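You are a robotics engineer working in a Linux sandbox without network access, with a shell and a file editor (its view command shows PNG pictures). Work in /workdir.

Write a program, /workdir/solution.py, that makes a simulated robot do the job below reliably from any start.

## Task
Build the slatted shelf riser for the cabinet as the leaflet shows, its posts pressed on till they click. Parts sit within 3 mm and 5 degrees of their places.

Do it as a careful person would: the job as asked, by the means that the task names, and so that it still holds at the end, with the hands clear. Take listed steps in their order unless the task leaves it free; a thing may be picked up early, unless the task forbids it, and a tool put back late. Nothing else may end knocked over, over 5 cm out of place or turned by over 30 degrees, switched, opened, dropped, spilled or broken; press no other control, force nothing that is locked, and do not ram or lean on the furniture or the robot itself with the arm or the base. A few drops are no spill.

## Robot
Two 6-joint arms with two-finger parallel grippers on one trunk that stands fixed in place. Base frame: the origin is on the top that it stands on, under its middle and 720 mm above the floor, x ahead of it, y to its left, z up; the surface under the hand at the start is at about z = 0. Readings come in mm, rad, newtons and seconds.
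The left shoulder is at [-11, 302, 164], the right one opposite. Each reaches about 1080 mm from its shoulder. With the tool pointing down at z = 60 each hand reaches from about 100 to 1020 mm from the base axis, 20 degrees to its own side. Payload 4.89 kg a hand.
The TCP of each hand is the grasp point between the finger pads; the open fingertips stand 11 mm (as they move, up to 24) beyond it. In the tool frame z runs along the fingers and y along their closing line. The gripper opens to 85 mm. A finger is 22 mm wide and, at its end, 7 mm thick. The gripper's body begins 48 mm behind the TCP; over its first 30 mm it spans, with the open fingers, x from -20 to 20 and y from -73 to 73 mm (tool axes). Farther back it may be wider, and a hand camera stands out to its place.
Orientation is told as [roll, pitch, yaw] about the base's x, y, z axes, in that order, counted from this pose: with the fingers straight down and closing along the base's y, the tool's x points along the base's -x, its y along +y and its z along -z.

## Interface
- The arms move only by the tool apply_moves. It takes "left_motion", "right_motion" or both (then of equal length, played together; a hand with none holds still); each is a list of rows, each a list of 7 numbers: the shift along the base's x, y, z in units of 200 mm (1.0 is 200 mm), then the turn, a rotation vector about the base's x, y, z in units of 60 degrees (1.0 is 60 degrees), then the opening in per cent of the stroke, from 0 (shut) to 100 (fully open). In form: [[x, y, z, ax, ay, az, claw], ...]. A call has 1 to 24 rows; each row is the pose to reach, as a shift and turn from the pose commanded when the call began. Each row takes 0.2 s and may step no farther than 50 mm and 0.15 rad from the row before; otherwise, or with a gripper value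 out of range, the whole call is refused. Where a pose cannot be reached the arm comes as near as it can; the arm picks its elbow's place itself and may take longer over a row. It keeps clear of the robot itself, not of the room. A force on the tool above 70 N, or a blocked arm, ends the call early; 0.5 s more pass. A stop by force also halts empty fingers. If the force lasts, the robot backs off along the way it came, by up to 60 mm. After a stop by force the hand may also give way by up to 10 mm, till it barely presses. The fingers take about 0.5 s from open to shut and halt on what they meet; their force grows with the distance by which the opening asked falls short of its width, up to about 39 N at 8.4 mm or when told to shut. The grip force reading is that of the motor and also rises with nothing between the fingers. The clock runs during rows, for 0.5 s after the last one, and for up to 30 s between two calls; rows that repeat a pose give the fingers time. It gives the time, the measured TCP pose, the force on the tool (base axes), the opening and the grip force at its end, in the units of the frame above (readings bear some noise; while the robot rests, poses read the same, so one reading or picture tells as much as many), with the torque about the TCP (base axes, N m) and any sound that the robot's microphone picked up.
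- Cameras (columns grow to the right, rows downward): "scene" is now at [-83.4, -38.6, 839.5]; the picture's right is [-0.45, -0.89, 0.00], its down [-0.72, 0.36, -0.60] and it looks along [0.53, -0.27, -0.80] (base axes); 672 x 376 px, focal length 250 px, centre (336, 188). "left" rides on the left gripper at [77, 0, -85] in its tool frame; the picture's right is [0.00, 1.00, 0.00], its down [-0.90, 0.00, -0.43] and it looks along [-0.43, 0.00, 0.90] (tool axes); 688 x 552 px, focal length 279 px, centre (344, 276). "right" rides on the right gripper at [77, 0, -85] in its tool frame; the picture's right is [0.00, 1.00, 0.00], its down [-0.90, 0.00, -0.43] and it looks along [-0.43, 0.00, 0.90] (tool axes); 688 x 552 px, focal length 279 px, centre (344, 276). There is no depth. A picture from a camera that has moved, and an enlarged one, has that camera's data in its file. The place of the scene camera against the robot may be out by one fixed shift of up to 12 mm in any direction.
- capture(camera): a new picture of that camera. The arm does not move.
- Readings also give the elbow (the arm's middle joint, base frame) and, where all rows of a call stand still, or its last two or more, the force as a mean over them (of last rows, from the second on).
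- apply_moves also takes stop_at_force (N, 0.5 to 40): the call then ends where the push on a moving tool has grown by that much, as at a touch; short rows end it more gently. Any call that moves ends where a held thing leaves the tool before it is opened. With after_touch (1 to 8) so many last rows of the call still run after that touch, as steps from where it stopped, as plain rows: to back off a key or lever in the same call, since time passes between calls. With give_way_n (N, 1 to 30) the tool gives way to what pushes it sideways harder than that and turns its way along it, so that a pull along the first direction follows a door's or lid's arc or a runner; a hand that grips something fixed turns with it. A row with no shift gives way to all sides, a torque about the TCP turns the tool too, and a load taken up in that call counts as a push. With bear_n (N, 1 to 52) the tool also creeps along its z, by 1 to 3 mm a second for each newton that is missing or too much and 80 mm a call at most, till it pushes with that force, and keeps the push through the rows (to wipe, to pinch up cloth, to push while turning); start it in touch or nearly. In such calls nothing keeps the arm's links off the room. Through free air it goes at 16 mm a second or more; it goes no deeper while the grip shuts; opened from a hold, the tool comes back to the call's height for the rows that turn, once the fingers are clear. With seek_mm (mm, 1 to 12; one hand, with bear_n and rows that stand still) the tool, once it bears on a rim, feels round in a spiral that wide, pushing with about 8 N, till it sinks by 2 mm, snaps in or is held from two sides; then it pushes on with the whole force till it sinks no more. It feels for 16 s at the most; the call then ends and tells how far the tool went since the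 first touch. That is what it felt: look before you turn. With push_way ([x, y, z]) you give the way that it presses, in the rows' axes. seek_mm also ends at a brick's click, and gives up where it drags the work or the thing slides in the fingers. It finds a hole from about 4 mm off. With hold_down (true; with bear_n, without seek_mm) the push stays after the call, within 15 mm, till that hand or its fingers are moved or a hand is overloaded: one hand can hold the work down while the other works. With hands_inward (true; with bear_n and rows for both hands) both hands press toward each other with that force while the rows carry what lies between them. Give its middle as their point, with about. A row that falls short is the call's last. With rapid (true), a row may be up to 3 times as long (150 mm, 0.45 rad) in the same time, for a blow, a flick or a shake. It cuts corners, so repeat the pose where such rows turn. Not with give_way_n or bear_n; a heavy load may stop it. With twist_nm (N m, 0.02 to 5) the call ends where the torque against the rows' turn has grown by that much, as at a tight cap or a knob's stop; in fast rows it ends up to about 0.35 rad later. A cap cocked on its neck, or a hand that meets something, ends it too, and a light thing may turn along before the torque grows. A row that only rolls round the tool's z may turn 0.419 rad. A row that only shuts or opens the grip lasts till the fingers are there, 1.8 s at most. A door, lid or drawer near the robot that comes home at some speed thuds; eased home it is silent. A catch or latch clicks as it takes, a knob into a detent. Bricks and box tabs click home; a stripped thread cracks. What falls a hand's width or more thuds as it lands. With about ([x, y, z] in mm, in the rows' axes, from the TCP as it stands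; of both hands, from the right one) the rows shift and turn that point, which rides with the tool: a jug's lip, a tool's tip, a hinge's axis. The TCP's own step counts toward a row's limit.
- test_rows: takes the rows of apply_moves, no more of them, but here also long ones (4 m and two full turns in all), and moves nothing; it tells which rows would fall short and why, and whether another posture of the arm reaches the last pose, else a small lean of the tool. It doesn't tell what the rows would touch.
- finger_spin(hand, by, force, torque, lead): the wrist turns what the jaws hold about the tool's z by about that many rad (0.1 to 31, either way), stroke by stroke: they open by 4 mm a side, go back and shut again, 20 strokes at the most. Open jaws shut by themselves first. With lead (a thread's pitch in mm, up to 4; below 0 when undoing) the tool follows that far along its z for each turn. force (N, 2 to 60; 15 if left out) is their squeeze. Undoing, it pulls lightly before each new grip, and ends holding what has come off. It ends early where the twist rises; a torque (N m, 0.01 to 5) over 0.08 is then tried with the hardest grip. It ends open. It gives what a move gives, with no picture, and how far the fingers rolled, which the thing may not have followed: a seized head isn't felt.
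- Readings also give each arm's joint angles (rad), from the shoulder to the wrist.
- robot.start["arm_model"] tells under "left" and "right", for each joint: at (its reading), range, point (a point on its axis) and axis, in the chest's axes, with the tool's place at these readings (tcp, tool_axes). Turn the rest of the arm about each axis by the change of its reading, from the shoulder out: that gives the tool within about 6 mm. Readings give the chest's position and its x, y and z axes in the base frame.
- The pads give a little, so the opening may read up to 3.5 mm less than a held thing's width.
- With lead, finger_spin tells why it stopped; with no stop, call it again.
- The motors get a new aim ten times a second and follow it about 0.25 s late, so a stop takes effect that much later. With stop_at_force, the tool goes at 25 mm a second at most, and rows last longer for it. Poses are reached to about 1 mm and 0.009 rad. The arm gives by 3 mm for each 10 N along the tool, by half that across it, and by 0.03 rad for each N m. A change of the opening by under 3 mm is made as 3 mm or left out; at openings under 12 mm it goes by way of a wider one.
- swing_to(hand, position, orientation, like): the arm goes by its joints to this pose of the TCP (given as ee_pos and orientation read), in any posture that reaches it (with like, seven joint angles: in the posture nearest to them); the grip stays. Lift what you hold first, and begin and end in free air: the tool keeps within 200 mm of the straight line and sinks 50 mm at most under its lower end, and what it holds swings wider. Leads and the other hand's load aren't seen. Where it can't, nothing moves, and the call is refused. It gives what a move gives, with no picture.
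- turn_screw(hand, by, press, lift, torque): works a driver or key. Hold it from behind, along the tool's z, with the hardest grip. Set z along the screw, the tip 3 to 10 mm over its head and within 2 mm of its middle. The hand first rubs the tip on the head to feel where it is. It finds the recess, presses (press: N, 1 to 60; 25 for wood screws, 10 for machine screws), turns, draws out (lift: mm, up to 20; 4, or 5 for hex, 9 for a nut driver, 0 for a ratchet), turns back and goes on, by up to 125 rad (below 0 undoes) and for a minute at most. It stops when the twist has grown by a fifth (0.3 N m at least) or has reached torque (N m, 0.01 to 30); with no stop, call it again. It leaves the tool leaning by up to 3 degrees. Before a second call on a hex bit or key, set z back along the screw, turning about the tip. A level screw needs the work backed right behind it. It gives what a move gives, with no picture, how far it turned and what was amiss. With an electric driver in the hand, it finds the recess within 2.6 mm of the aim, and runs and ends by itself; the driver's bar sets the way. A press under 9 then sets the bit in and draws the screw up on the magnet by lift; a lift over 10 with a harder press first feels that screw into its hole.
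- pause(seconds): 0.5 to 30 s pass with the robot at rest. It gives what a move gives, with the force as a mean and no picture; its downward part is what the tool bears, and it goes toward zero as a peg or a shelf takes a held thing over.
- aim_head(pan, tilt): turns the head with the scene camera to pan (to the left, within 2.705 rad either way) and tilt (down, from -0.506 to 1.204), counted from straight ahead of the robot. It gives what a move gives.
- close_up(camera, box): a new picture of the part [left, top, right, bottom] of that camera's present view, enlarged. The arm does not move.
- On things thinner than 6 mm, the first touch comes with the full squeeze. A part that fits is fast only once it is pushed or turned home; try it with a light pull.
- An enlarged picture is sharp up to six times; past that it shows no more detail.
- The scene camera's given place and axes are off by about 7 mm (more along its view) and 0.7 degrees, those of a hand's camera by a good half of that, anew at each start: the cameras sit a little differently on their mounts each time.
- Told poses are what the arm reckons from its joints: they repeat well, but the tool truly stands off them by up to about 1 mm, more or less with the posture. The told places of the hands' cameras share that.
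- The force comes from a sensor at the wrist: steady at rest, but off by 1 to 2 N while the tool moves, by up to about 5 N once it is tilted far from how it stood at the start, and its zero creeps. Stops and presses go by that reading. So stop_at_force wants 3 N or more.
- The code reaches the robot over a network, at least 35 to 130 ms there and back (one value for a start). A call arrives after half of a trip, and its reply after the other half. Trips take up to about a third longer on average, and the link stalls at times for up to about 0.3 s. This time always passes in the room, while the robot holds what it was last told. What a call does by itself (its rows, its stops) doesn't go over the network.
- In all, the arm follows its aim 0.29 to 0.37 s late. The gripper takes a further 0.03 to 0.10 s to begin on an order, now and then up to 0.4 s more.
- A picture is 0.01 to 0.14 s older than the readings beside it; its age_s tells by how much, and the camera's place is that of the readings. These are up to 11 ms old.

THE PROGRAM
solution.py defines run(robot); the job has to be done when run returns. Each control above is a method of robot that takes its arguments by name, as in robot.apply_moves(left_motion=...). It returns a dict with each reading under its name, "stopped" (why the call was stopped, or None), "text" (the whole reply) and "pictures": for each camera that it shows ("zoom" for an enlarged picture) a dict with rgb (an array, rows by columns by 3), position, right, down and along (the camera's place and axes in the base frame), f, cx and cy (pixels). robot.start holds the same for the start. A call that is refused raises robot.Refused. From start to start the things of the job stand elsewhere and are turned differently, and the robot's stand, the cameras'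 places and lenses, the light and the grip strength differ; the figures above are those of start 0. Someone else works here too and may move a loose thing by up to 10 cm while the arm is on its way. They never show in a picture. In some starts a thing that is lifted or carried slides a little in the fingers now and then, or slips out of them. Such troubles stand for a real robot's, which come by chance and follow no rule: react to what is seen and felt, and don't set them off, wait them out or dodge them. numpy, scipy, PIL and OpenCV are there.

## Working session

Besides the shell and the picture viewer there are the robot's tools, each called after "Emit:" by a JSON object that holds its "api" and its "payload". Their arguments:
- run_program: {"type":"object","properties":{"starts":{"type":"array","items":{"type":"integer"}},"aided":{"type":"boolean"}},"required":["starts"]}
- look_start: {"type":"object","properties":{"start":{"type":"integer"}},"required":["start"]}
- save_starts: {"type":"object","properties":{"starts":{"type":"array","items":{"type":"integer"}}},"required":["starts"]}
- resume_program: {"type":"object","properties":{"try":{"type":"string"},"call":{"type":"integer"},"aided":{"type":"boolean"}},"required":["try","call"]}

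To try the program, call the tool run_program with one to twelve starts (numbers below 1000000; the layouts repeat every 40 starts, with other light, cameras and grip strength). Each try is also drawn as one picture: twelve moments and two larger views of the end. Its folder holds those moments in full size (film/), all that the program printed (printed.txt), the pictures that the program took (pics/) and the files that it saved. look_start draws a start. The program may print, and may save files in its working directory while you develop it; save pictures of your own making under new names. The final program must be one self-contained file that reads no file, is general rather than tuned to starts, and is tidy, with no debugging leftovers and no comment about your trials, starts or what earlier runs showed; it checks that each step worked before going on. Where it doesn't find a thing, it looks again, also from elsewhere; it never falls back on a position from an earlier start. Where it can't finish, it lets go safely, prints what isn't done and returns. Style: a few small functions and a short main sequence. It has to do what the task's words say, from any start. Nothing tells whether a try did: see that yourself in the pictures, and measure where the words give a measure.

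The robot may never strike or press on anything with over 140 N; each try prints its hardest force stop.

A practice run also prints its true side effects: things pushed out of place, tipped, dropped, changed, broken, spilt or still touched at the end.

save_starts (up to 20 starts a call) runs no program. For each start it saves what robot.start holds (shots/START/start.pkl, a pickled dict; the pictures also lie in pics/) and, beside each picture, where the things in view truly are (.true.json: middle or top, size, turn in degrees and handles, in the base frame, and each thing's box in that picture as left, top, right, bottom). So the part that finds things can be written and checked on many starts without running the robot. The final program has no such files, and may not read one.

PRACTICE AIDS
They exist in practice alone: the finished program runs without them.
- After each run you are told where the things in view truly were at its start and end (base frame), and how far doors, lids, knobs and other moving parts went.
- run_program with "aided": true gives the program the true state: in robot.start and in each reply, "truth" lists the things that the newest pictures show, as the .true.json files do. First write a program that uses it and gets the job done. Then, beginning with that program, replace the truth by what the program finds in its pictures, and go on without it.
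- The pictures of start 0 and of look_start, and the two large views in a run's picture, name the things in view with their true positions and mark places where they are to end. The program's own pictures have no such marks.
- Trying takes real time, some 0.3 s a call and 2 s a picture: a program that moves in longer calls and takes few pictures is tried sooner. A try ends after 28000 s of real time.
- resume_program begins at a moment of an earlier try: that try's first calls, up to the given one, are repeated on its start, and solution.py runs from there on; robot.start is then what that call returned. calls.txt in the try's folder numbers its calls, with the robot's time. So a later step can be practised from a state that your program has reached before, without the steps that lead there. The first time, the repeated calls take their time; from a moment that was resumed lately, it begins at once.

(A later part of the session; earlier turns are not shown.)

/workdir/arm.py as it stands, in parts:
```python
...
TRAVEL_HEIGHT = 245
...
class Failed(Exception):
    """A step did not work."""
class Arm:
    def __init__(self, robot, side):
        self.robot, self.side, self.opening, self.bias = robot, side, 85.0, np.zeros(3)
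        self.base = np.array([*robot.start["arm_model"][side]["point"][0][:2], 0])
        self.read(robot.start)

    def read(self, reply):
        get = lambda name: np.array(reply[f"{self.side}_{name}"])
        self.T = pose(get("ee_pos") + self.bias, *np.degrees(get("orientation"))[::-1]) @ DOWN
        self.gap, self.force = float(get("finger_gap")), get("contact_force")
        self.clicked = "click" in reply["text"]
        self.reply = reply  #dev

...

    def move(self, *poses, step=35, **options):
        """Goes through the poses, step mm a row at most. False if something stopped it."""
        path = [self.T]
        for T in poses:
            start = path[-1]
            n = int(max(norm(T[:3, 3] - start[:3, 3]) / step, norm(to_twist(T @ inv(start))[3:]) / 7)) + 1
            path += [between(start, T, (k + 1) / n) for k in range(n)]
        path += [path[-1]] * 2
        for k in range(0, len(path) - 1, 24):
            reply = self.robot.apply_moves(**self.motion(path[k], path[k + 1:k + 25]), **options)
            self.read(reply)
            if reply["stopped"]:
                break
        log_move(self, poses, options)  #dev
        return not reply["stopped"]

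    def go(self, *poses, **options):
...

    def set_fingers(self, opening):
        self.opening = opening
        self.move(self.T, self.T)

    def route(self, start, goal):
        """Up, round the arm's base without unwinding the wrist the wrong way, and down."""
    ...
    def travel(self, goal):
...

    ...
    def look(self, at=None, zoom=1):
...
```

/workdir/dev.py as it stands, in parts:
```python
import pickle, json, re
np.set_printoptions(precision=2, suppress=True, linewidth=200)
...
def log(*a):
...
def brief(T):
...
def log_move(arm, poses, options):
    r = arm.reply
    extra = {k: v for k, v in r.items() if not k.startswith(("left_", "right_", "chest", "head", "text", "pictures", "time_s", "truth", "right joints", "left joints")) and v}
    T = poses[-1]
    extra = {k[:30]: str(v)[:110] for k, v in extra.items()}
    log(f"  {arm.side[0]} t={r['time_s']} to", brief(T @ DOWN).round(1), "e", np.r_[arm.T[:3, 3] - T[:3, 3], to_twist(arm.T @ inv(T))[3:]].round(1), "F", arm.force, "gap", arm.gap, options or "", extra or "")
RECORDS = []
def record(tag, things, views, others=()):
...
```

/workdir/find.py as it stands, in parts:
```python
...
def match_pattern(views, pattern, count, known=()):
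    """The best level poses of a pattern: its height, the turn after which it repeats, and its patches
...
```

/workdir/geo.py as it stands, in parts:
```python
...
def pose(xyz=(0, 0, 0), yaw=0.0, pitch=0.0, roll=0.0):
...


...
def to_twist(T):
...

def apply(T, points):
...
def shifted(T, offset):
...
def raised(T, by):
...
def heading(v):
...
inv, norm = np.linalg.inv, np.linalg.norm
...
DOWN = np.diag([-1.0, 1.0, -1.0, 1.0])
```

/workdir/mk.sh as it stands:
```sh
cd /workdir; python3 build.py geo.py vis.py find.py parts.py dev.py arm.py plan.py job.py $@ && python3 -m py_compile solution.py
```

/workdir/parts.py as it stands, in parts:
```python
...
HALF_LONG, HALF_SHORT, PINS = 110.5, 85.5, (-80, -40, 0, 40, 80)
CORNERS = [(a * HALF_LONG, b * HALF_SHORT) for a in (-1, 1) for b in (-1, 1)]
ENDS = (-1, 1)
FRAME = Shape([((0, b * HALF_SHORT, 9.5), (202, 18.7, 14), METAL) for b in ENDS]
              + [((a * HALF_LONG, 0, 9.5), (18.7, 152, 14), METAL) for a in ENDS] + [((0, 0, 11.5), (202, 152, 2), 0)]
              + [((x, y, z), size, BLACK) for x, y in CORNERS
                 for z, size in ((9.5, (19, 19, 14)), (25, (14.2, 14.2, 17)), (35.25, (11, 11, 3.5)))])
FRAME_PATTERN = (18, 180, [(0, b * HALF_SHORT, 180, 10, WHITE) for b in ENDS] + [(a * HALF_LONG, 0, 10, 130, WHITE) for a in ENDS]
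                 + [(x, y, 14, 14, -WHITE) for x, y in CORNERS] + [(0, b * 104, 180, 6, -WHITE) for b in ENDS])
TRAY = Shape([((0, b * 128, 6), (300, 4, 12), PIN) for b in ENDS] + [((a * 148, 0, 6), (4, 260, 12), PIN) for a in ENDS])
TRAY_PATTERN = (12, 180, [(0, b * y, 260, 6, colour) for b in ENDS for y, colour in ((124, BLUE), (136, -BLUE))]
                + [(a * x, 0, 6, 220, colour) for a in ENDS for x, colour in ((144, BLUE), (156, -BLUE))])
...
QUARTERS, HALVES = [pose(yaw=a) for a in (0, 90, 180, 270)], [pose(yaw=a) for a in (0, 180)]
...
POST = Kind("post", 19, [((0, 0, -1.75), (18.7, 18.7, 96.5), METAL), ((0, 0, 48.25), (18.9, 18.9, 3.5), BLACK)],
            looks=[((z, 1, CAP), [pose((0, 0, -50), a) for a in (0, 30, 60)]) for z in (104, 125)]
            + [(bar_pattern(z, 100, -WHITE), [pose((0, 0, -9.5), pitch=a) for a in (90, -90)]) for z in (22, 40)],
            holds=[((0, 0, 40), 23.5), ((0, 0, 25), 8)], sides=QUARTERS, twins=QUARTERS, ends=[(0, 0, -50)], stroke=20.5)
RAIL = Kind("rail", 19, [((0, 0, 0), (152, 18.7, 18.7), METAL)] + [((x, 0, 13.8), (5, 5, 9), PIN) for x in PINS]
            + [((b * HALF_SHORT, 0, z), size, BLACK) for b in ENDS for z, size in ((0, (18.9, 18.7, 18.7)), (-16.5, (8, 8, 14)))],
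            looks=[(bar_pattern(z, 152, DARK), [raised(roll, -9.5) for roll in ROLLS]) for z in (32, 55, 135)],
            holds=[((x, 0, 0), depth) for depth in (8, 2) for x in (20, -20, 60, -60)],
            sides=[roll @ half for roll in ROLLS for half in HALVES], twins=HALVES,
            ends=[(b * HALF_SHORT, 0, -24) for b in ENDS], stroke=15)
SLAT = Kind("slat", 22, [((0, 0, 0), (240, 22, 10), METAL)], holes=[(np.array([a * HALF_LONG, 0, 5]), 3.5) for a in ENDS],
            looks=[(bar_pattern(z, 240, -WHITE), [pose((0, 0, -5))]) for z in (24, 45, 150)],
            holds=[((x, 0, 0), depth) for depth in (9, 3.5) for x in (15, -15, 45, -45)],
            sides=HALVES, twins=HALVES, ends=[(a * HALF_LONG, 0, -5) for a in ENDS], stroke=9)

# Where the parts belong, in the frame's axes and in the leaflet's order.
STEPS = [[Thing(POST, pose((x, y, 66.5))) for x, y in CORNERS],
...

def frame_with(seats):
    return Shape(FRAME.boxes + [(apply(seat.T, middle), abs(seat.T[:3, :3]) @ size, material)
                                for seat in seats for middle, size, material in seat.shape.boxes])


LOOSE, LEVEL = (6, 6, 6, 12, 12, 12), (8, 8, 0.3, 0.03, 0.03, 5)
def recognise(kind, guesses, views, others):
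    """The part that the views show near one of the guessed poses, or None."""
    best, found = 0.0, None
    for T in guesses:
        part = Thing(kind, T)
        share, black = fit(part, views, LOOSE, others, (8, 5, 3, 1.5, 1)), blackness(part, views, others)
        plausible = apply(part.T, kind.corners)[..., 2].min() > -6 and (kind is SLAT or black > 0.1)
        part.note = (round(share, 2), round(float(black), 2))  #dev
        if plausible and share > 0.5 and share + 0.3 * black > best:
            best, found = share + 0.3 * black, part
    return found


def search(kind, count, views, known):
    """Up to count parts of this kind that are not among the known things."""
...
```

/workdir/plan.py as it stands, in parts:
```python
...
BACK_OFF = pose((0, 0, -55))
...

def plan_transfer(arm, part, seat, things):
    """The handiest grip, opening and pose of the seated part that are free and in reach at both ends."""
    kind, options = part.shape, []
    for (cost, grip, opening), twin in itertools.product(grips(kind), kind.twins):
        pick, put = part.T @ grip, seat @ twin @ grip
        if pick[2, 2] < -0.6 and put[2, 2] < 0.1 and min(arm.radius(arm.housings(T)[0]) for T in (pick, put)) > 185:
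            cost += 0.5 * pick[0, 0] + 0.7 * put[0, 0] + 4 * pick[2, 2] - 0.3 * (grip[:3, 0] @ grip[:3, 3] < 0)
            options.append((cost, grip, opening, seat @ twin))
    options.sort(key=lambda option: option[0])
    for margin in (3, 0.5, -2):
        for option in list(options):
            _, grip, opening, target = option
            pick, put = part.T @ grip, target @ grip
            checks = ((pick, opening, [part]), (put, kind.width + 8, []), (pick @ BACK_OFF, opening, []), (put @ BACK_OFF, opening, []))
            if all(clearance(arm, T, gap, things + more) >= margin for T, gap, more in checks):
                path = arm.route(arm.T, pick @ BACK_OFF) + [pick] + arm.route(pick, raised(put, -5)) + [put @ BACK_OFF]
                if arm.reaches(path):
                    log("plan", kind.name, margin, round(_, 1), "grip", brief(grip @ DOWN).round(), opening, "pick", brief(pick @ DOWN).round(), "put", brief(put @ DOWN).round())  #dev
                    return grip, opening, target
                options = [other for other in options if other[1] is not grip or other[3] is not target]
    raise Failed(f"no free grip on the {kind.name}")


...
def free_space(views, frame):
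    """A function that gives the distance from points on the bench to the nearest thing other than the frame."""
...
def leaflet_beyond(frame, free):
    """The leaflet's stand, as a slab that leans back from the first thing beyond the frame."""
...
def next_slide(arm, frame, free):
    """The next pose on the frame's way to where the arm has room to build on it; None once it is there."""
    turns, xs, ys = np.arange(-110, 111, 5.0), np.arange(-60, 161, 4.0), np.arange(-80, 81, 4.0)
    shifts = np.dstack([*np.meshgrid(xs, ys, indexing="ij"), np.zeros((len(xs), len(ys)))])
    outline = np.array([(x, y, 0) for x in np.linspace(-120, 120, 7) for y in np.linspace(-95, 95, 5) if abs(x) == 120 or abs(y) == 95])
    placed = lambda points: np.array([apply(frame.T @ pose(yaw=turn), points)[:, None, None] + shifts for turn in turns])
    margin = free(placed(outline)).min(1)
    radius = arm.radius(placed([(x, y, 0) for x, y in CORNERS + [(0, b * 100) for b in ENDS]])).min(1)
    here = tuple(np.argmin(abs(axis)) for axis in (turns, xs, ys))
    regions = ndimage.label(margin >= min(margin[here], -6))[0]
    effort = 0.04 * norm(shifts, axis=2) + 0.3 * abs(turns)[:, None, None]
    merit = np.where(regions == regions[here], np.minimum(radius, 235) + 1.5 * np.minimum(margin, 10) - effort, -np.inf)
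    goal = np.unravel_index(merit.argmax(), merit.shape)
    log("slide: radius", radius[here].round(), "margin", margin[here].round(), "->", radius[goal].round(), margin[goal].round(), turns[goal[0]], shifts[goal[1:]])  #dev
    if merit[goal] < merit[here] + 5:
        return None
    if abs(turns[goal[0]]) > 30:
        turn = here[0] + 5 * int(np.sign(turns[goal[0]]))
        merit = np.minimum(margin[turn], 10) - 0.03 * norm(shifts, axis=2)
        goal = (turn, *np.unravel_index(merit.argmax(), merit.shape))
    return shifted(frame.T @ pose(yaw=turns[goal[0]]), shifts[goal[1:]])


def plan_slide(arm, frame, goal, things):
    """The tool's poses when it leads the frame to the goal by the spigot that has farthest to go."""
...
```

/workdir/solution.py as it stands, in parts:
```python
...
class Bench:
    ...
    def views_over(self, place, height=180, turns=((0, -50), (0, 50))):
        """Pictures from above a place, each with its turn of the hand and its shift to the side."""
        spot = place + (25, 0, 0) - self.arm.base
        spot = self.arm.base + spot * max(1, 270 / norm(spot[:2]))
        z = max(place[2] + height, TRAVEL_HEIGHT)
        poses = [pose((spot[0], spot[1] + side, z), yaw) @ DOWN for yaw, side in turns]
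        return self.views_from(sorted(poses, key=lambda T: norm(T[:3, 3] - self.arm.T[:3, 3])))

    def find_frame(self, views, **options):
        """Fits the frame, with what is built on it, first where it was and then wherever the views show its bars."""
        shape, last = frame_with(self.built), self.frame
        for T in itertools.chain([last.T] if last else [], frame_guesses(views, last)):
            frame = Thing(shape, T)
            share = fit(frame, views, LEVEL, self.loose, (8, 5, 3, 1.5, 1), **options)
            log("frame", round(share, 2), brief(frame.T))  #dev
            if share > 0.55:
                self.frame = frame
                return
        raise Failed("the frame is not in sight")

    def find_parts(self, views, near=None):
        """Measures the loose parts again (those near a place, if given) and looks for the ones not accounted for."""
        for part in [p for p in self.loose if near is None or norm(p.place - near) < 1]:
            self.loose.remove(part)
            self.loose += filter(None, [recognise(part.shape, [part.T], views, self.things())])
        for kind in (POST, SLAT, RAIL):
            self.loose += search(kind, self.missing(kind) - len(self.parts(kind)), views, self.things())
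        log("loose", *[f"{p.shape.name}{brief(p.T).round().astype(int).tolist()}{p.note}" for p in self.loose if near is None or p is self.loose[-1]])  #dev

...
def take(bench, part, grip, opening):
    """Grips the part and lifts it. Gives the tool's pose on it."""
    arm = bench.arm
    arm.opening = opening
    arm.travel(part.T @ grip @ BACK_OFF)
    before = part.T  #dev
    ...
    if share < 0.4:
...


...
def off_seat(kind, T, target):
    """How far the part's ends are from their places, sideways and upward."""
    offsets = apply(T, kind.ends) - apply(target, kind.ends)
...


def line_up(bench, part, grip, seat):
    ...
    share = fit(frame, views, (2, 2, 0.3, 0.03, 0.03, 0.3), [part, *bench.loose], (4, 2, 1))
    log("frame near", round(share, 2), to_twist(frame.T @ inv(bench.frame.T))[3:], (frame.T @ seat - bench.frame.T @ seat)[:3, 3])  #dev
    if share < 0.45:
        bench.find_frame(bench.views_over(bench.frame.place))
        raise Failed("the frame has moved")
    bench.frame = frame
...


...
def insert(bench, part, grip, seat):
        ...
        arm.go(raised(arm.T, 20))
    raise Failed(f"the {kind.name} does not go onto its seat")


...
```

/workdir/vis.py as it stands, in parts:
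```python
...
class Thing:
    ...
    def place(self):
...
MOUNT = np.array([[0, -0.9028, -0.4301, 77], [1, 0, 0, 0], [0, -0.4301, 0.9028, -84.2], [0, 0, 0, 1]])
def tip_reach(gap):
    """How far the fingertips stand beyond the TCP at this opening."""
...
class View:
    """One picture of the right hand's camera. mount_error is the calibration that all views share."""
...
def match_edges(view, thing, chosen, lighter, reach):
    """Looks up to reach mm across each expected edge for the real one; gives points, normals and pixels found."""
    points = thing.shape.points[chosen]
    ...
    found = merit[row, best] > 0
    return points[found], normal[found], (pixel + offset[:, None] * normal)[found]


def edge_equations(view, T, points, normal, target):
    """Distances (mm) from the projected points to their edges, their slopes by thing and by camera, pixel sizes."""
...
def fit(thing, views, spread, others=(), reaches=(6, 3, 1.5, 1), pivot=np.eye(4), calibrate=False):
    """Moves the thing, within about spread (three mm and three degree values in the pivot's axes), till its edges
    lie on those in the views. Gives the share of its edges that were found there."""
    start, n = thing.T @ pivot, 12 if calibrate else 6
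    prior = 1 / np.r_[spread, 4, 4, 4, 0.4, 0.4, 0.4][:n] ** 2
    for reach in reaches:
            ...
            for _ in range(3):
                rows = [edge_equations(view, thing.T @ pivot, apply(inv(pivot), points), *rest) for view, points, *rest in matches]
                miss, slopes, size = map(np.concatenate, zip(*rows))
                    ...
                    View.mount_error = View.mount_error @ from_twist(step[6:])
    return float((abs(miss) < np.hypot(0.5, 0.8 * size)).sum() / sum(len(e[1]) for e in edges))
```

```bash
cd /workdir; ls -l --time-style=full-iso runs/012_start15/ solution.py | cut -c30-; grep -B2 -A9 "^lowered" runs/012_start15/log.txt | cut -c1-260 | head -52; grep -o "{'[a-z ]*'" runs/012_start15/log.txt | sort | uniq -c; grep -i -c "click\|sound" runs/012_start15/calls.txt
```

```text
5 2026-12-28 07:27:40.050828192 +0000 solution.py



393 1970-01-01 00:00:00.000000000 +0000 calls.txt
096 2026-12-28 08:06:16.152173688 +0000 film
400 1970-01-01 00:00:00.000000000 +0000 film.png
231 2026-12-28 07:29:18.581499890 +0000 free.png
313 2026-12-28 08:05:47.124174992 +0000 log.txt
288 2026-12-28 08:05:36.924358229 +0000 pics
  0 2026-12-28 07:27:58.113168945 +0000 printed.txt
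885 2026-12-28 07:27:57.573089951 +0000 solution.py
lined up [0.41 -0.53]
  r t=91.1 to [473.9 -573.4 103.1 1.9 -0.1 0.3] e [0.5 0.4 4.1 -0. 0. -0.] F [-0.8 0.5 1.] gap 19.1 {'stop_at_force': 6} {'stopped': 'stopped in row 14 (right hand): the force on the tool changed by as much as was asked; the commanded pose now ', 'stopped in r
lowered [0.38 1.07]
  r t=92.8 to [474.4 -573. 105.2 1.9 -0.1 0.3] e [0.2 -0.1 1.9 0.1 0. 0.] F [-1.3 1.2 5.6] gap 19.1 
  r t=94.5 to [474.6 -573.1 105.1 1.9 -0.1 0.4] e [-0.3 0. 1.9 -0.1 -0.3 0.1] F [-0.5 3.6 10.5] gap 19.1 
  r t=96.2 to [474.3 -573.1 105. 2. -0.4 0.3] e [-0.2 0.2 1.1 -0.2 0.1 -0.1] F [-1.2 4. 13.5] gap 19.1 {'heard': 'snap'}
  r t=97.9 to [474.1 -572.9 104.1 1.9 -0.3 0.1] e [0.1 0. 2. -0. 0.1 -0.] F [-4.1 3. 18.5] gap 19.1 
  r t=99.6 to [474.2 -572.9 104.1 1.9 -0.2 0.1] e [0. 0. 1.9 0. -0. -0.1] F [-5.5 4.3 23.7] gap 19.1 
  r t=101.3 to [474.2 -572.9 104. 1.8 -0.2 0.1] e [0. 0. 2. -0.1 -0. -0.] F [-7. 5.1 29.] gap 19.1 
  r t=103.0 to [474.2 -572.9 104. 1.8 -0.2 0.] e [0. 0. 2. 0. 0. -0.] F [-7.9 6.2 33.8] gap 18.9 
  r t=104.8 to [474.2 -572.9 116.1 1.8 -0.2 0.] e [-0.1 0. -10.1 -0.1 -0.1 0.1] F [-2.3 2.3 8.5] gap 18.9 
pressed False [0.63 -0.13]
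--
lined up [0.25 -0.1]
  r t=144.8 to [467.5 -352.2 103.7 1.9 -0.3 -0.2] e [0.1 -0.1 3.2 0. -0. 0.] F [0.2 0.8 1.1] gap 19.1 {'stop_at_force': 6} {'stopped': 'stopped in row 15 (right hand): the force on the tool changed by as much as was asked; the commanded pose now ', 'stopped in
lowered [0.13 0.2]
  r t=146.5 to [467.6 -352.3 104.9 1.9 -0.3 -0.2] e [0.3 0. 1.9 0. -0. 0.] F [-0.5 1. 5.5] gap 19.1 
  r t=148.2 to [467.9 -352.3 104.8 1.9 -0.3 -0.2] e [0.1 -0.2 1.9 0.1 -0.1 0.] F [-0.3 2.1 10.6] gap 19.1 
  r t=149.9 to [468. -352.5 104.7 1.9 -0.4 -0.1] e [0.2 0.2 1.9 -0.1 0.1 -0.1] F [-1.7 2.2 15.6] gap 19.1 
  r t=151.6 to [468.2 -352.3 104.6 1.8 -0.3 -0.1] e [0. 0.2 1. -0.1 0.1 0.1] F [-5.5 1.5 19.4] gap 19.1 {'heard': 'snap'}
  r t=153.3 to [468.2 -352.1 103.6 1.9 -0.2 -0.2] e [-0.1 0.1 2. 0. -0.1 0.] F [-7.4 0.4 24.] gap 18.9 
  r t=154.9 to [468.1 -352. 103.6 1.9 -0.3 -0.2] e [0.1 0. 1.9 0. -0.1 -0.1] F [-9.3 1.1 30.5] gap 18.9 
  r t=156.8 to [468.2 -352. 114.7 1.8 -0.4 -0.2] e [-0.1 0. -9.2 -0. -0. 0.] F [-2.1 0.3 5.6] gap 18.9 
pressed False [0.6 -1.2]
  r t=158.9 to [468.1 -352. 105.5 1.8 -0.4 -0.2] e [0. 0. 0. -0. -0. 0.] F [-0.5 0. 0.] gap 27.1 
--
lined up [0.45 0.34]
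  r t=200.7 to [303.2 -578. 103.3 1.8 0.3 -0.] e [-0.1 0.4 4.3 -0. 0. -0.] F [-0.6 0.6 0.9] gap 19.1 {'stop_at_force': 6} {'stopped': 'stopped in row 14 (right hand): the force on the tool changed by as much as was asked; the commanded pose now ', 'stopped in 
lowered [0.17 1.34]
  r t=202.4 to [303.1 -577.6 105.6 1.8 0.3 -0.] e [0.1 -0.1 1.9 -0. 0.1 -0.] F [-0.9 1.5 5.9] gap 19.1 
  r t=204.1 to [303.2 -577.7 105.5 1.8 0.4 0.] e [0.2 -0.1 1.9 0.1 0. -0.] F [-1.4 2.7 11.5] gap 19.1 
  r t=205.8 to [303.4 -577.8 105.4 1.8 0.4 0.1] e [-0.2 0.3 1.1 0. -0.1 -0.] F [-2.4 4.2 14.5] gap 18.9 {'heard': 'snap'}
  r t=207.4 to [303.2 -577.5 104.5 1.8 0.3 0.1] e [0.1 0. 1.9 -0. 0.1 0.] F [-4.2 5.3 19.7] gap 18.9 
  r t=209.1 to [303.3 -577.5 104.4 1.8 0.4 0.1] e [-0.1 0. 1.9 -0.1 -0. -0.1] F [-4.1 5.8 24.5] gap 18.9 
  r t=210.8 to [303.2 -577.5 104.3 1.7 0.4 -0.] e [0.1 -0.1 1.9 0. -0. -0.] F [-4.6 6.6 27.8] gap 18.9 
  r t=212.5 to [303.3 -577.6 104.2 1.7 0.4 -0.] e [0. 0. 2. 0. -0. -0.] F [-5.8 8.7 33.6] gap 18.9 
  r t=214.4 to [303.3 -577.6 116.3 1.7 0.4 -0.] e [-0.1 0.1 -10.1 -0. -0. 0.1] F [-1.7 2.7 9.] gap 18.9 
pressed False [0.15 -0.06]
--
lined up [0.42 0.02]
  r t=256.0 to [296.5 -357.4 102.2 2.1 0. -0.3] e [0. 0.1 5. -0. 0. 0.] F [-0.4 0.1 0.9] gap 19.1 {'stop_at_force': 6} {'stopped': 'stopped in row 14 (right hand): the force on the tool changed by as much as was asked; the commanded pose now ', 'stopped in row
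lowered [0.47 2.02]
  r t=257.8 to [296.5 -357.3 105.2 2.1 0. -0.3] e [0.4 0. 1.9 -0. 0.1 0.] F [-1.1 0.6 6.2] gap 19.1 
  r t=259.5 to [296.9 -357.3 105.1 2.1 0.1 -0.3] e [0. -0.2 1.9 0.2 -0.1 -0.] F [-1.5 1.4 11.6] gap 18.9 
  r t=261.2 to [296.9 -357.5 105. 2.1 0. -0.1] e [0.2 -0.2 2.1 -0. 0.1 0.] F [-3. 2.1 17.2] gap 18.9 
  r t=262.9 to [297.1 -357.7 105.1 2.1 0.1 -0.1] e [0. 0.4 1.9 -0.2 -0. 0.] F [-3.5 1.1 22.2] gap 18.9 
  r t=264.6 to [297.1 -357.3 105. 2.1 0.1 -0.3] e [-0.1 0.2 0.6 0. -0.1 -0.1] F [-5.2 0.9 23.9] gap 18.9 {'heard': 'snap'}
  r t=266.2 to [297. -357.1 103.6 2. 0. -0.3] e [0.1 -0.1 1.8 0. 0. 0.] F [-9.5 2. 30.3] gap 18.9 
  r t=268.1 to [297.1 -357.2 114.5 2. 0. -0.3] e [-0.2 0.1 -9.2 0.1 0. 0.] F [-1.1 0.5 3.2] gap 18.9 
pressed False [0.56 0.12]
  r t=269.8 to [296.9 -357.1 105.3 2. 0. -0.2] e [0.1 0. -0.9 -0. 0. -0.] F [0.2 0.7 0.3] gap 27.1 
--
      4 {'heard'
     11 {'stopped'
0
```

```bash
cd /workdir; ls -l --time-style=full-iso runs/007_*/{solution.py,survey.pkl,printed.txt} | awk '{print substr($7,1,8), $9}'; tail -qn1 runs/007_*/calls.txt; grep -c . runs/007_start2/calls.txt; awk '{print $4}' runs/012_start15/calls.txt | sort | uniq -c; awk '{d=$2-p; p=$2; s[$4]+=d} END{for(k in s) print k, s[k]}' runs/012_start15/calls.txt
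```

```text
06:39:40 runs/007_start16/printed.txt
06:39:39 runs/007_start16/solution.py
06:40:09 runs/007_start16/survey.pkl
06:39:41 runs/007_start18/printed.txt
06:39:40 runs/007_start18/solution.py
06:40:06 runs/007_start18/survey.pkl
06:39:41 runs/007_start2/printed.txt
06:39:40 runs/007_start2/solution.py
06:40:05 runs/007_start2/survey.pkl
06:39:41 runs/007_start7/printed.txt
06:39:41 runs/007_start7/solution.py
06:40:06 runs/007_start7/survey.pkl
9 13.5 s capture
9 11.1 s capture
9 10.1 s capture
9 10.1 s capture
9
    266 apply_moves
     76 capture
     11 close_up
     65 test_rows
apply_moves 574.4
capture 8.5
close_up 1.6
test_rows 29.6
```

```bash
cd /workdir
python3 - <<'E'
s=open('vis.py').read()
s=s.replace('''    return points[found], normal[found], (pixel + offset[:, None] * normal)[found]''','''    return chosen[found], normal[found], (pixel + offset[:, None] * normal)[found]''')
s=s.replace("gives points, normals and pixels found","gives those found, their normals and pixels")
s=s.replace('''    start, n = thing.T @ pivot, 12 if calibrate else 6
''','''    start, points, n = thing.T @ pivot, apply(inv(pivot), thing.shape.points), 12 if calibrate else 6
''')
s=s.replace("rows = [edge_equations(view, thing.T @ pivot, apply(inv(pivot), points), *rest) for view, points, *rest in matches]","rows = [edge_equations(view, thing.T @ pivot, points[found], *rest) for view, found, *rest in matches]")
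s=s.replace('''    return float((abs(miss) < np.hypot(0.5, 0.8 * size)).sum() / sum(len(e[1]) for e in edges))
''','''    expected = np.concatenate([e[1] for e in edges])
    met = np.concatenate([m[1] for m in matches])[abs(miss) < np.hypot(0.5, 0.8 * size)]
    lengthwise = abs(thing.shape.tangents[:, 0]) > 0.99
    thing.shares = [(int(group[met].sum()), int(group[expected].sum())) for group in (lengthwise, ~lengthwise)]  #dev
    return float(min((group[met].sum() + 2) / (group[expected].sum() + 3) for group in (lengthwise, ~lengthwise)))
''')
s=s.replace("Gives the share of its edges that were found there.","Gives the share of its edges that were found there, lengthwise or crosswise, whichever is less.")
open('vis.py','w').write(s)

s=open('parts.py').read()
s=s.replace("part.note = (round(share, 2), round(float(black), 2))","part.note = (round(share, 2), round(float(black), 1))")
s=s.replace("plausible and share > 0.5","plausible and share > 0.4")
open('parts.py','w').write(s)

s=open('arm.py').read()
s=s.replace('''        self.clicked = "click" in reply["text"]
''','''        self.clicks += any(word in str(reply.get("heard")) for word in ("snap", "click"))
''')
s=s.replace("self.opening, self.bias = robot, side, 85.0, np.zeros(3)","self.opening, self.bias, self.clicks = robot, side, 85.0, np.zeros(3), 0")
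s=s.replace("def move(self, *poses, step=35, **options):","def move(self, *poses, step=44, **options):")
s=s.replace("[3:]) / 7)) + 1","[3:]) / 7.4)) + 1")
s=s.replace("        path += [path[-1]] * 2\n","        path += [path[-1]] * (1 + (step > 20))\n")
s=s.replace("        self.move(self.T, self.T)\n","        self.move(self.T)\n")
open('arm.py','w').write(s)

s=open('plan.py').read()
s=s.replace('''def plan_transfer(arm, part, seat, things):
    """The handiest grip, opening and pose of the seated part that are free and in reach at both ends."""''','''def plan_transfer(arm, part, seat, things, failed_picks):
    """The handiest grip, opening and pose of the seated part that are free and in reach at both ends."""''')
s=s.replace('''            options.append((cost, grip''','''            cost += 3 * sum(norm(pick[:3, 3] - T[:3, 3]) < 5 and pick[:3, 2] @ T[:3, 2] > 0.99 for T in failed_picks)
            options.append((cost, grip''')
s=s.replace('''    placed = lambda points: np.array([apply(frame.T @ pose(yaw=turn), points)[:, None, None] + shifts for turn in turns])
    margin = free(placed(outline)).min(1)
    radius = arm.radius(placed([(x, y, 0) for x, y in CORNERS + [(0, b * 100) for b in ENDS]])).min(1)
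''','''    least = lambda measure, points: np.array([measure(apply(frame.T @ pose(yaw=turn), points)[:, None, None] + shifts).min(0) for turn in turns])
    margin, radius = least(free, outline), least(arm.radius, [(x, y, 0) for x, y in CORNERS + [(0, b * 100) for b in ENDS]])
''')
open('plan.py','w').write(s)

s=open('dev.py').read()
s=s.replace("import pickle, json, re","import pickle, json, re, time\nT00 = time.time()\ncv2.setNumThreads(1)")
s=s.replace('''t={r['time_s']} to"''','''t={r['time_s']}/{time.time()-T00:.0f} to"''')
s=s.replace('''extra = {k[:30]: str(v)[:110] for k, v in extra.items()}''','''extra = {k[:30]: str(v)[:110] for k, v in extra.items() if not k.startswith("stopped in")}
    if "changed by as much" in str(extra.get("stopped")): extra["stopped"] = "touch"''')
s=s[:s.index("RECORDS = []")]
s+='''def record(tag, things, views):
    RECORDS.append(dict(tag=tag, things=[(getattr(t.shape, "name", len(t.shape.boxes)), t.T.copy()) for t in things], cal=View.mount_error.copy(),
                        views=[(v.told[:3, 3].copy(), v.f, v.gap) for v in views]))
    pickle.dump(RECORDS, open("records.pkl", "wb"))
RECORDS = []
'''
open('dev.py','w').write(s)
E
cat > job.py <<'E'
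from plan import *

# ---------------------------------------------------------------- keeping track of the bench

SURVEY = [(340, -850), (340, -640), (340, -430), (340, -200)]
WIDER_SURVEY = [(200, -900), (460, -760), (460, -450), (440, -150), (300, 20), (200, -60)]


class Bench:
    """What is known of the things on the bench, and the looks that keep it up to date."""

    def __init__(self, arm):
        self.arm, self.frame, self.leaflet, self.free, self.held = arm, None, None, None, None
        self.trays, self.loose, self.built, self.failed_picks = [], [], [], []

    def things(self, without=None):
        return [thing for thing in (self.frame, self.leaflet, *self.trays, *self.loose) if thing is not without]

    def parts(self, kind):
        return [part for part in self.loose if part.shape is kind]

    def open_seats(self, kind):
        """The seats still to fill: far ones first, and last the ones that the arm's shoulder passes."""
        seats = [seat for seat in SEATS if seat.shape is kind and seat not in self.built]
        return sorted(seats, key=lambda seat: apply(self.frame.T, seat.place) @ (-1, 0.3, 0))

    def set_built(self, seats):
        self.built, self.frame.shape = seats, frame_with(seats)

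    def views_from(self, poses):
        views = []
        for T in poses:
            if self.arm.reaches(self.arm.route(self.arm.T, T)):
                self.arm.travel(T)
                views.append(self.arm.look())
        if not views:
            raise Failed("there is no place to look from")
        return views

    def overview(self, spots):
        spots = sorted(spots, key=lambda spot: spot[1], reverse=bool(self.arm.T[1, 3] > -520))
        return self.views_from([pose((x, y, 320), pitch=8) @ DOWN for x, y in spots])

    def views_over(self, place, stances=((0, -50), (0, 50))):
        """Pictures from above a place, each with its turn of the hand and its shift to the side."""
        spot = place + (25, 0, 0) - self.arm.base
        x, y, _ = self.arm.base + spot * max(1, 270 / norm(spot[:2]))
        poses = [pose((x, y + side, max(place[2] + 180, TRAVEL_HEIGHT)), yaw) @ DOWN for yaw, side in stances]
        return self.views_from(sorted(poses, key=lambda T: round(norm(T[:3, 3] - self.arm.T[:3, 3]))))

    def find_frame(self, views, **options):
        """Fits the frame, with what is built on it, first where it was and then wherever the views show its bars."""
        for T in frame_guesses(views, self.frame):
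            frame = Thing(frame_with(self.built), level(T))
            share = fit(frame, views, LEVEL, self.loose, (8, 5, 3, 1.5, 1), **options)
            log("frame", round(share, 2), brief(frame.T))  #dev
            record("frame", [frame], views)  #dev
            if share > 0.45:
                self.frame = frame
                return
        raise Failed("the frame is not in sight")

    def find_parts(self, views, doubted):
        """Measures the doubted parts again and looks for those that are not accounted for."""
        for part in list(doubted):
            self.loose.remove(part)
            self.loose += filter(None, [recognise(part.shape, [part.T], views, self.things())])
        for kind in KINDS:
            self.loose += search(kind, len(self.open_seats(kind)) - len(self.parts(kind)), views, self.things())
        log("loose", *[f"{p.shape.name}{brief(p.T).round().astype(int).tolist()}{p.note}".replace(" ", "") for p in self.loose[-1 if len(doubted) == 1 else 0:]])  #dev
        record("loose", self.loose, views)  #dev

    def take_stock(self, views):
        if not self.built:
            self.free = free_space(views, self.frame)
        self.leaflet = self.leaflet or leaflet_beyond(self.frame, self.free)
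        self.trays, self.loose = [Thing(TRAY, level(T)) for T in match_pattern(views, TRAY_PATTERN, 2)], []
        log("fixed", [brief(t.T)[[0, 1, 3]].round() for t in [self.leaflet] + self.trays], self.leaflet.shape.half)  #dev
        self.find_parts(views, [])

    def frame_views(self, spots, **options):
        views = self.overview(spots)
        try:
            self.find_frame(views, **options)
        except Failed:
            views += self.overview(WIDER_SURVEY)
            self.find_frame(views, **options)
        return views

    def survey(self, spots=SURVEY):
        self.arm.opening = 85
        self.take_stock(self.frame_views(spots))

    def first_survey(self):
        """A survey that also calibrates the camera, by seeing the frame with the hand turned three ways."""
        views = self.frame_views(SURVEY, calibrate=True)
        turned = self.views_over(self.frame.place, ((90, 0), (0, 0), (-90, 0)))
        for _ in range(2):
            self.find_frame(turned, calibrate=True)
        log("mount", to_twist(View.mount_error))  #dev
        self.take_stock(views + turned)


def level(T):
    return pose((*T[:2, 3], 0), heading(T[:3, 0]))


def frame_guesses(views, last):
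    if last:
        yield last.T
    for T in match_pattern(views, FRAME_PATTERN, 2):
        yield max((T @ turn for turn in HALVES), key=lambda guess: guess[:3, 0] @ (last.T if last else T)[:3, 0])


# ---------------------------------------------------------------- getting ready


def park(arm):
    arm.go(raised(arm.T, 350 - arm.T[2, 3]), pose(arm.base + (360, -120, 350)) @ DOWN)


def make_room(bench):
    """Slides the bare frame out of the sweep of the arm's shoulder."""
    arm = bench.arm
    for _ in range(10):
        goal = None if bench.built else next_slide(arm, bench.frame, bench.free)
        if goal is None:
            return
        poses = plan_slide(arm, bench.frame, goal, bench.things(without=bench.frame))
        arm.opening = 32
        arm.travel(poses[0] @ BACK_OFF)
        if fit(Thing(FRAME, bench.frame.T), [arm.look()], (1, 1, 1, 0.1, 0.1, 0.3), bench.loose, (3, 1.5)) < 0.4:
            raise Failed("the frame has moved")
        if not arm.move(poses[0], step=10, stop_at_force=6):
            raise Failed("something is in the fingers' way to the frame")
        arm.set_fingers(0)
        arm.move(*poses[1:], step=5, stop_at_force=20)
        bench.frame.T = arm.T @ inv(poses[0]) @ bench.frame.T
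        arm.set_fingers(32)
        bench.find_frame(bench.views_over(bench.frame.place))


# ---------------------------------------------------------------- putting one part in its place


def choose(bench, seat):
    """A loose part for the seat, with the plan to move it. A part that lies askew is first measured from close by."""
    arm, kind = bench.arm, seat.shape
    for spots in (None, SURVEY, SURVEY + WIDER_SURVEY):
        if spots:
            bench.survey(spots)
        for part in sorted(bench.parts(kind), key=lambda p: arm.radius(p.place) - 500 * p.T[2, 2] - 10 * p.place[2]):
            if kind is RAIL or bench.failed_picks or part.T[2, 2] < 0.99:
                known = list(bench.loose)
                bench.find_parts(bench.views_over(part.place), [part])
                part = next((p for p in bench.parts(kind) if p not in known), None)
            plan = part and plan_transfer(arm, part, bench.frame.T @ seat.T, bench.things(without=part), bench.failed_picks)
            if plan:
                return part, *plan
    raise Failed(f"there is no {kind.name} that the hand can take")


def take(bench, part, grip, opening):
    """Grips the part and lifts it."""
    arm, name = bench.arm, part.shape.name
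    arm.opening = opening
    arm.travel(part.T @ grip @ BACK_OFF)
    bench.failed_picks.append(part.T @ grip)
    axes = inv(part.T) @ pose((part.T @ grip)[:3, 3], heading((part.T @ grip)[:3, 1]) - 90)
    before = part.T  #dev
    views = [arm.look()]
    share = fit(part, views, (3, 3, 0.2, 0.5, 0.2, 3), bench.things(without=part), (5, 3, 1.5, 1), pivot=axes)
    log("take", round(share, 2), part.shares, to_twist(inv(before) @ part.T))  #dev
    record("take", [part], views)  #dev
    if share < 0.4:
        raise Failed(f"the {name} is no longer where it was")
    arm.move(part.T @ grip @ pose((0, 0, -45)), part.T @ grip, step=8, stop_at_force=6)
    if norm(arm.T[:3, 3] - (part.T @ grip)[:3, 3]) > 6:
        raise Failed(f"something is in the fingers' way to the {name}")
    arm.set_fingers(0)
    if abs(arm.gap - part.shape.width) > 3:
        raise Failed(f"the fingers did not shut on the {name}")
    bench.loose.remove(part)
    bench.held = Held(part, grip @ pose((inv(part.T @ grip) @ arm.T)[:3, 3] * (1, 0, 1)))
    arm.go(raised(arm.T, 20), step=8)


class Held:
    """A part in the hand: its kind, where it was taken from, and the tool's pose on it."""

    def __init__(self, part, grip):
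        self.kind, self.home, self.grip = part.shape, part.T, grip

    def thing(self, arm):
        return Thing(self.kind, arm.T @ inv(self.grip))


def measure_in_hand(bench, views):
    """Finds out whether the held part has slid or swung between the pads."""
    arm, held, best = bench.arm, bench.held, (0.0, None)
    for spread, reaches in (((0.3, 0.4, 0.5, 0.3, 0.5, 0.3), (2, 1)), ((2, 0.4, 6, 0.3, 10, 0.3), (12, 8, 5, 3, 1.5, 1))):
        part = held.thing(arm)
        share = fit(part, views, spread, [bench.frame], reaches, pivot=held.grip)
        log("in hand", round(share, 2), part.shares, to_twist(inv(arm.T) @ part.T @ held.grip))  #dev
        record("hand", [part], views)  #dev
        if share > best[0] + 0.12:
            best = share, inv(part.T) @ arm.T
    if abs(arm.gap - held.kind.width) > 3 or best[0] < 0.25:
        raise Failed(f"the {held.kind.name} is not in the hand as it should be")
    held.grip = best[1]


def off_seat(part, target):
    """How far the part's ends are from their places, sideways and upward."""
    offsets = apply(part.T, part.shape.ends) - apply(target, part.shape.ends)
    return norm(offsets[:, :2], axis=1).max(), offsets[:, 2].max()


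def line_up(bench, seat, nudge):
    """Brings the held part right over its seat, which is given in the frame's axes."""
    arm, held, kind = bench.arm, bench.held, bench.held.kind
    nearest = min(apply(bench.frame.T @ seat, kind.ends), key=lambda end: norm(end - (arm.T @ MOUNT)[:3, 3]))
    views = [arm.look(), arm.look(nearest + (0, 0, kind.stroke + 8), 2.5)]
    measure_in_hand(bench, views)
    frame = Thing(bench.frame.shape, level(bench.frame.T))
    share = fit(frame, views, (3, 3, 0.3, 0.03, 0.03, 0.5), [held.thing(arm), *bench.loose], (5, 3, 1.5, 1))
    log("frame near", round(share, 2), to_twist(frame.T @ inv(bench.frame.T))[3:], (frame.T @ seat - bench.frame.T @ seat)[:3, 3], frame.T[2, 3].round(2))  #dev
    record("near", [frame], views)  #dev
    if share < 0.4:
        raise Failed("the frame has moved")
    bench.frame = frame
    goal = shifted(frame.T @ seat, (*nudge, kind.stroke + 4))
    for _ in range(6):
        arm.go(goal @ held.grip, step=15)
        if off_seat(held.thing(arm), goal)[0] < 0.75:
            break
    log("lined up", _, np.round(off_seat(held.thing(arm), goal), 2))  #dev


def press(arm, limit):
    """Pushes straight down, harder step by step, till it clicks or the force passes the limit; then eases off."""
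    clicks = arm.clicks
    for _ in range(12):
        if arm.clicks > clicks or arm.force[2] > limit or not arm.move(raised(arm.T, -3), step=1.5):
            break
    arm.move(raised(arm.T, 0.37 * max(arm.force[2], 0)), step=4)


def insert(bench, seat):
    """Puts the held part on its seat and lets go of it."""
    arm, held, kind = bench.arm, bench.held, bench.held.kind
    height = lambda: off_seat(held.thing(arm), bench.frame.T @ seat)[1]
    hover = lambda: raised(bench.frame.T @ seat @ held.grip, kind.stroke + 16)
    arm.travel(hover())
    for nudge in ((0, 0), (0, 0), (1.3, 0), (-1.3, 0), (0, 1.3), (0, -1.3)):
        line_up(bench, seat, nudge)
        arm.move(raised(arm.T, -height() - 3), step=3, stop_at_force=6)
        log("lowered", np.round(off_seat(held.thing(arm), bench.frame.T @ seat), 2))  #dev
        if height() < kind.stroke - 4:
            press(arm, 26 if kind is POST else 6)
            log("pressed", arm.clicks, np.round(off_seat(held.thing(arm), bench.frame.T @ seat), 2))  #dev
            if height() < (4 if kind is POST else 2.2):
                arm.set_fingers(kind.width + 8)
                bench.held = None
                return arm.go(arm.T @ BACK_OFF, step=20)
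        arm.go(raised(arm.T, kind.stroke + 12 - height()), hover(), step=8)
    raise Failed(f"the {kind.name} does not go onto its seat")


def press_home(bench, seat):
    """Presses on a post's cap with the shut fingertips, which can push harder than the pads can hold."""
    arm, top = bench.arm, apply(bench.frame.T, seat.place + (0, 0, 50))
    poses = [pose(top + (0, 0, 30), pitch=lean) @ DOWN @ pose((0, 0, -tip_reach(0))) for lean in (0, 10, 20)]
    arm.opening = 0
    arm.travel(next((T for T in poses if arm.reaches([T, raised(T, -35)])), poses[-1]))
    if not arm.move(raised(arm.T, -36), step=4, stop_at_force=6):
        press(arm, 52)
    arm.go(raised(arm.T, 40))


def fill(bench, seat):
    arm = bench.arm
    part, grip, opening, target = choose(bench, seat)
    take(bench, part, grip, opening)
    clicks = arm.clicks
    insert(bench, inv(bench.frame.T) @ target)
    bench.set_built(bench.built + [seat])
    bench.failed_picks.clear()
    for _ in range(2):
        if seat.shape is POST and arm.clicks == clicks:
            press_home(bench, seat)
    if seat.shape is POST and arm.clicks == clicks:
        print("No click was heard from one post, though it was pressed as hard as is safe.")


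def let_go(bench):
    """Sets a held part back where it came from, frees the fingers and lifts the hand."""
    arm, held = bench.arm, bench.held
    bench.held = None
    if held and abs(arm.gap - held.kind.width) < 3:
        arm.move(*arm.route(arm.T, raised(held.home @ held.grip, 30)))
        arm.move(raised(arm.T, -32), step=4, stop_at_force=5)
    arm.set_fingers(min(max(arm.gap + 10, arm.opening), 85) if arm.opening == 0 else arm.opening)
    arm.move(arm.T @ BACK_OFF, raised(arm.T @ BACK_OFF, max(TRAVEL_HEIGHT - 55 - arm.T[2, 3], 0)), step=20)


def check(bench, kinds):
    """Looks the work over; a seat whose part does not sit right counts as open again."""
    bench.arm.opening = 85
    views = bench.views_over(bench.frame.place + (0, 0, max(seat.place[2] for seat in bench.built)))
    bench.find_frame(views)
    for seat in [seat for seat in bench.built if seat.shape in kinds]:
        rest = [other for other in bench.built if other is not seat]
        part = Thing(seat.shape, bench.frame.T @ seat.T)
        share = fit(part, views, (2, 2, 2, 1, 2, 2), [Thing(frame_with(rest), bench.frame.T)], (5, 3, 1.5, 1))
        log("check", round(share, 2), part.shares, np.round(off_seat(part, bench.frame.T @ seat.T), 1), to_twist(inv(bench.frame.T @ seat.T) @ part.T).round(1))  #dev
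        record("check", [part], views)  #dev
        if share < 0.4 or max(off_seat(part, bench.frame.T @ seat.T)) > 3:
            bench.set_built(rest)


def build(bench, kind):
    """One step of the leaflet: fills all seats of this kind, and begins anew from a fresh look where that fails."""
    for attempt in range(8):
        try:
            if attempt:
                bench.survey()
            make_room(bench)
            for seat in bench.open_seats(kind):
                log("=====", seat.shape.name, apply(bench.frame.T, seat.place))  #dev
                fill(bench, seat)
            check(bench, [kind])
            if not bench.open_seats(kind):
                return
        except Failed as trouble:
            print(f"Looking again: {trouble}.")
            log("FAILED", trouble)  #dev
            let_go(bench)
    raise Failed(f"the {kind.name}s could not all be put on")


def run(robot):
    bench = Bench(Arm(robot, "right"))
    try:
        park(Arm(robot, "left"))
        bench.first_survey()
        for kind in (POST, RAIL, SLAT):
            build(bench, kind)
        print("The riser is built.")
    except (Failed, robot.Refused) as trouble:
        let_go(bench)
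        left = [seat.shape.name for seat in SEATS if seat not in bench.built]
        print(f"Not finished: {trouble}. Still to put on: {', '.join(left)}.")
E
python3 - <<'E'
s=open('/workdir/parts.py').read()
a=s.index("# Where the parts belong"); b=s.index("def frame_with")
s=s[:a]+'''KINDS = (POST, SLAT, RAIL)
SEATS = ([Thing(POST, pose((x, y, 66.5))) for x, y in CORNERS] + [Thing(RAIL, pose((a * HALF_LONG, 0, 126), 90)) for a in ENDS]
         + [Thing(SLAT, pose((0, y, 140.5))) for y in PINS])


'''+s[b:]
open('/workdir/parts.py','w').write(s)
s=open('/workdir/plan.py').read()
s=s.replace('''    raise Failed(f"no free grip on the {kind.name}")
''','''    log("NO PLAN", kind.name, brief(part.T))  #dev
    return None
''')
open('/workdir/plan.py','w').write(s)
E
sh mk.sh; python3 t_find.py | grep "^    \|^frame" | cut -c1-60 | awk '{printf "%s %s | ", $1,$2=="" ? "" : $2} /frame/{print $3}'
```

```text
frame 0.8112263 | 0.8
(0.83, 0.7) | (0.83, 0.7) | (0.79, 0.7) | (0.9, 0.7) | (0.86, 0.0) | (0.97, 0.0) | (0.95, 0.0) | (0.94, 0.0) | (0.83, 0.0) | (0.78, 2.0) | (0.78, 1.3) | frame 0.6100528 | 0.7264492753623188
(0.67, 0.7) | (0.84, 0.7) | (0.7, 0.7) | (0.86, 0.7) | (0.89, 0.0) | (0.82, 0.0) | (0.86, 0.0) | (0.83, 0.0) | (0.65, 0.0) | (0.83, 2.0) | (0.82, 2.1) | frame 0.8456531 | 0.7781299524564184
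(0.81, 0.7) | (0.88, 0.7) | (0.77, 0.6) | (0.78, 0.7) | (0.84, 0.0) | (0.92, 0.0) | (0.83, 0.0) | (0.83, 0.0) | (0.72, 0.0) | (0.67, 1.5) | (0.8, 1.3) | frame 0.9508949 | 0.826530612244898
(0.83, 0.7) | (0.71, 0.7) | (0.65, 0.7) | (0.79, 0.6) | (0.92, 0.0) | (0.72, 0.0) | (0.75, 0.0) | (0.71, 0.0) | (0.83, 0.0) | (0.88, 1.1) | (0.79, 0.9) | 
```

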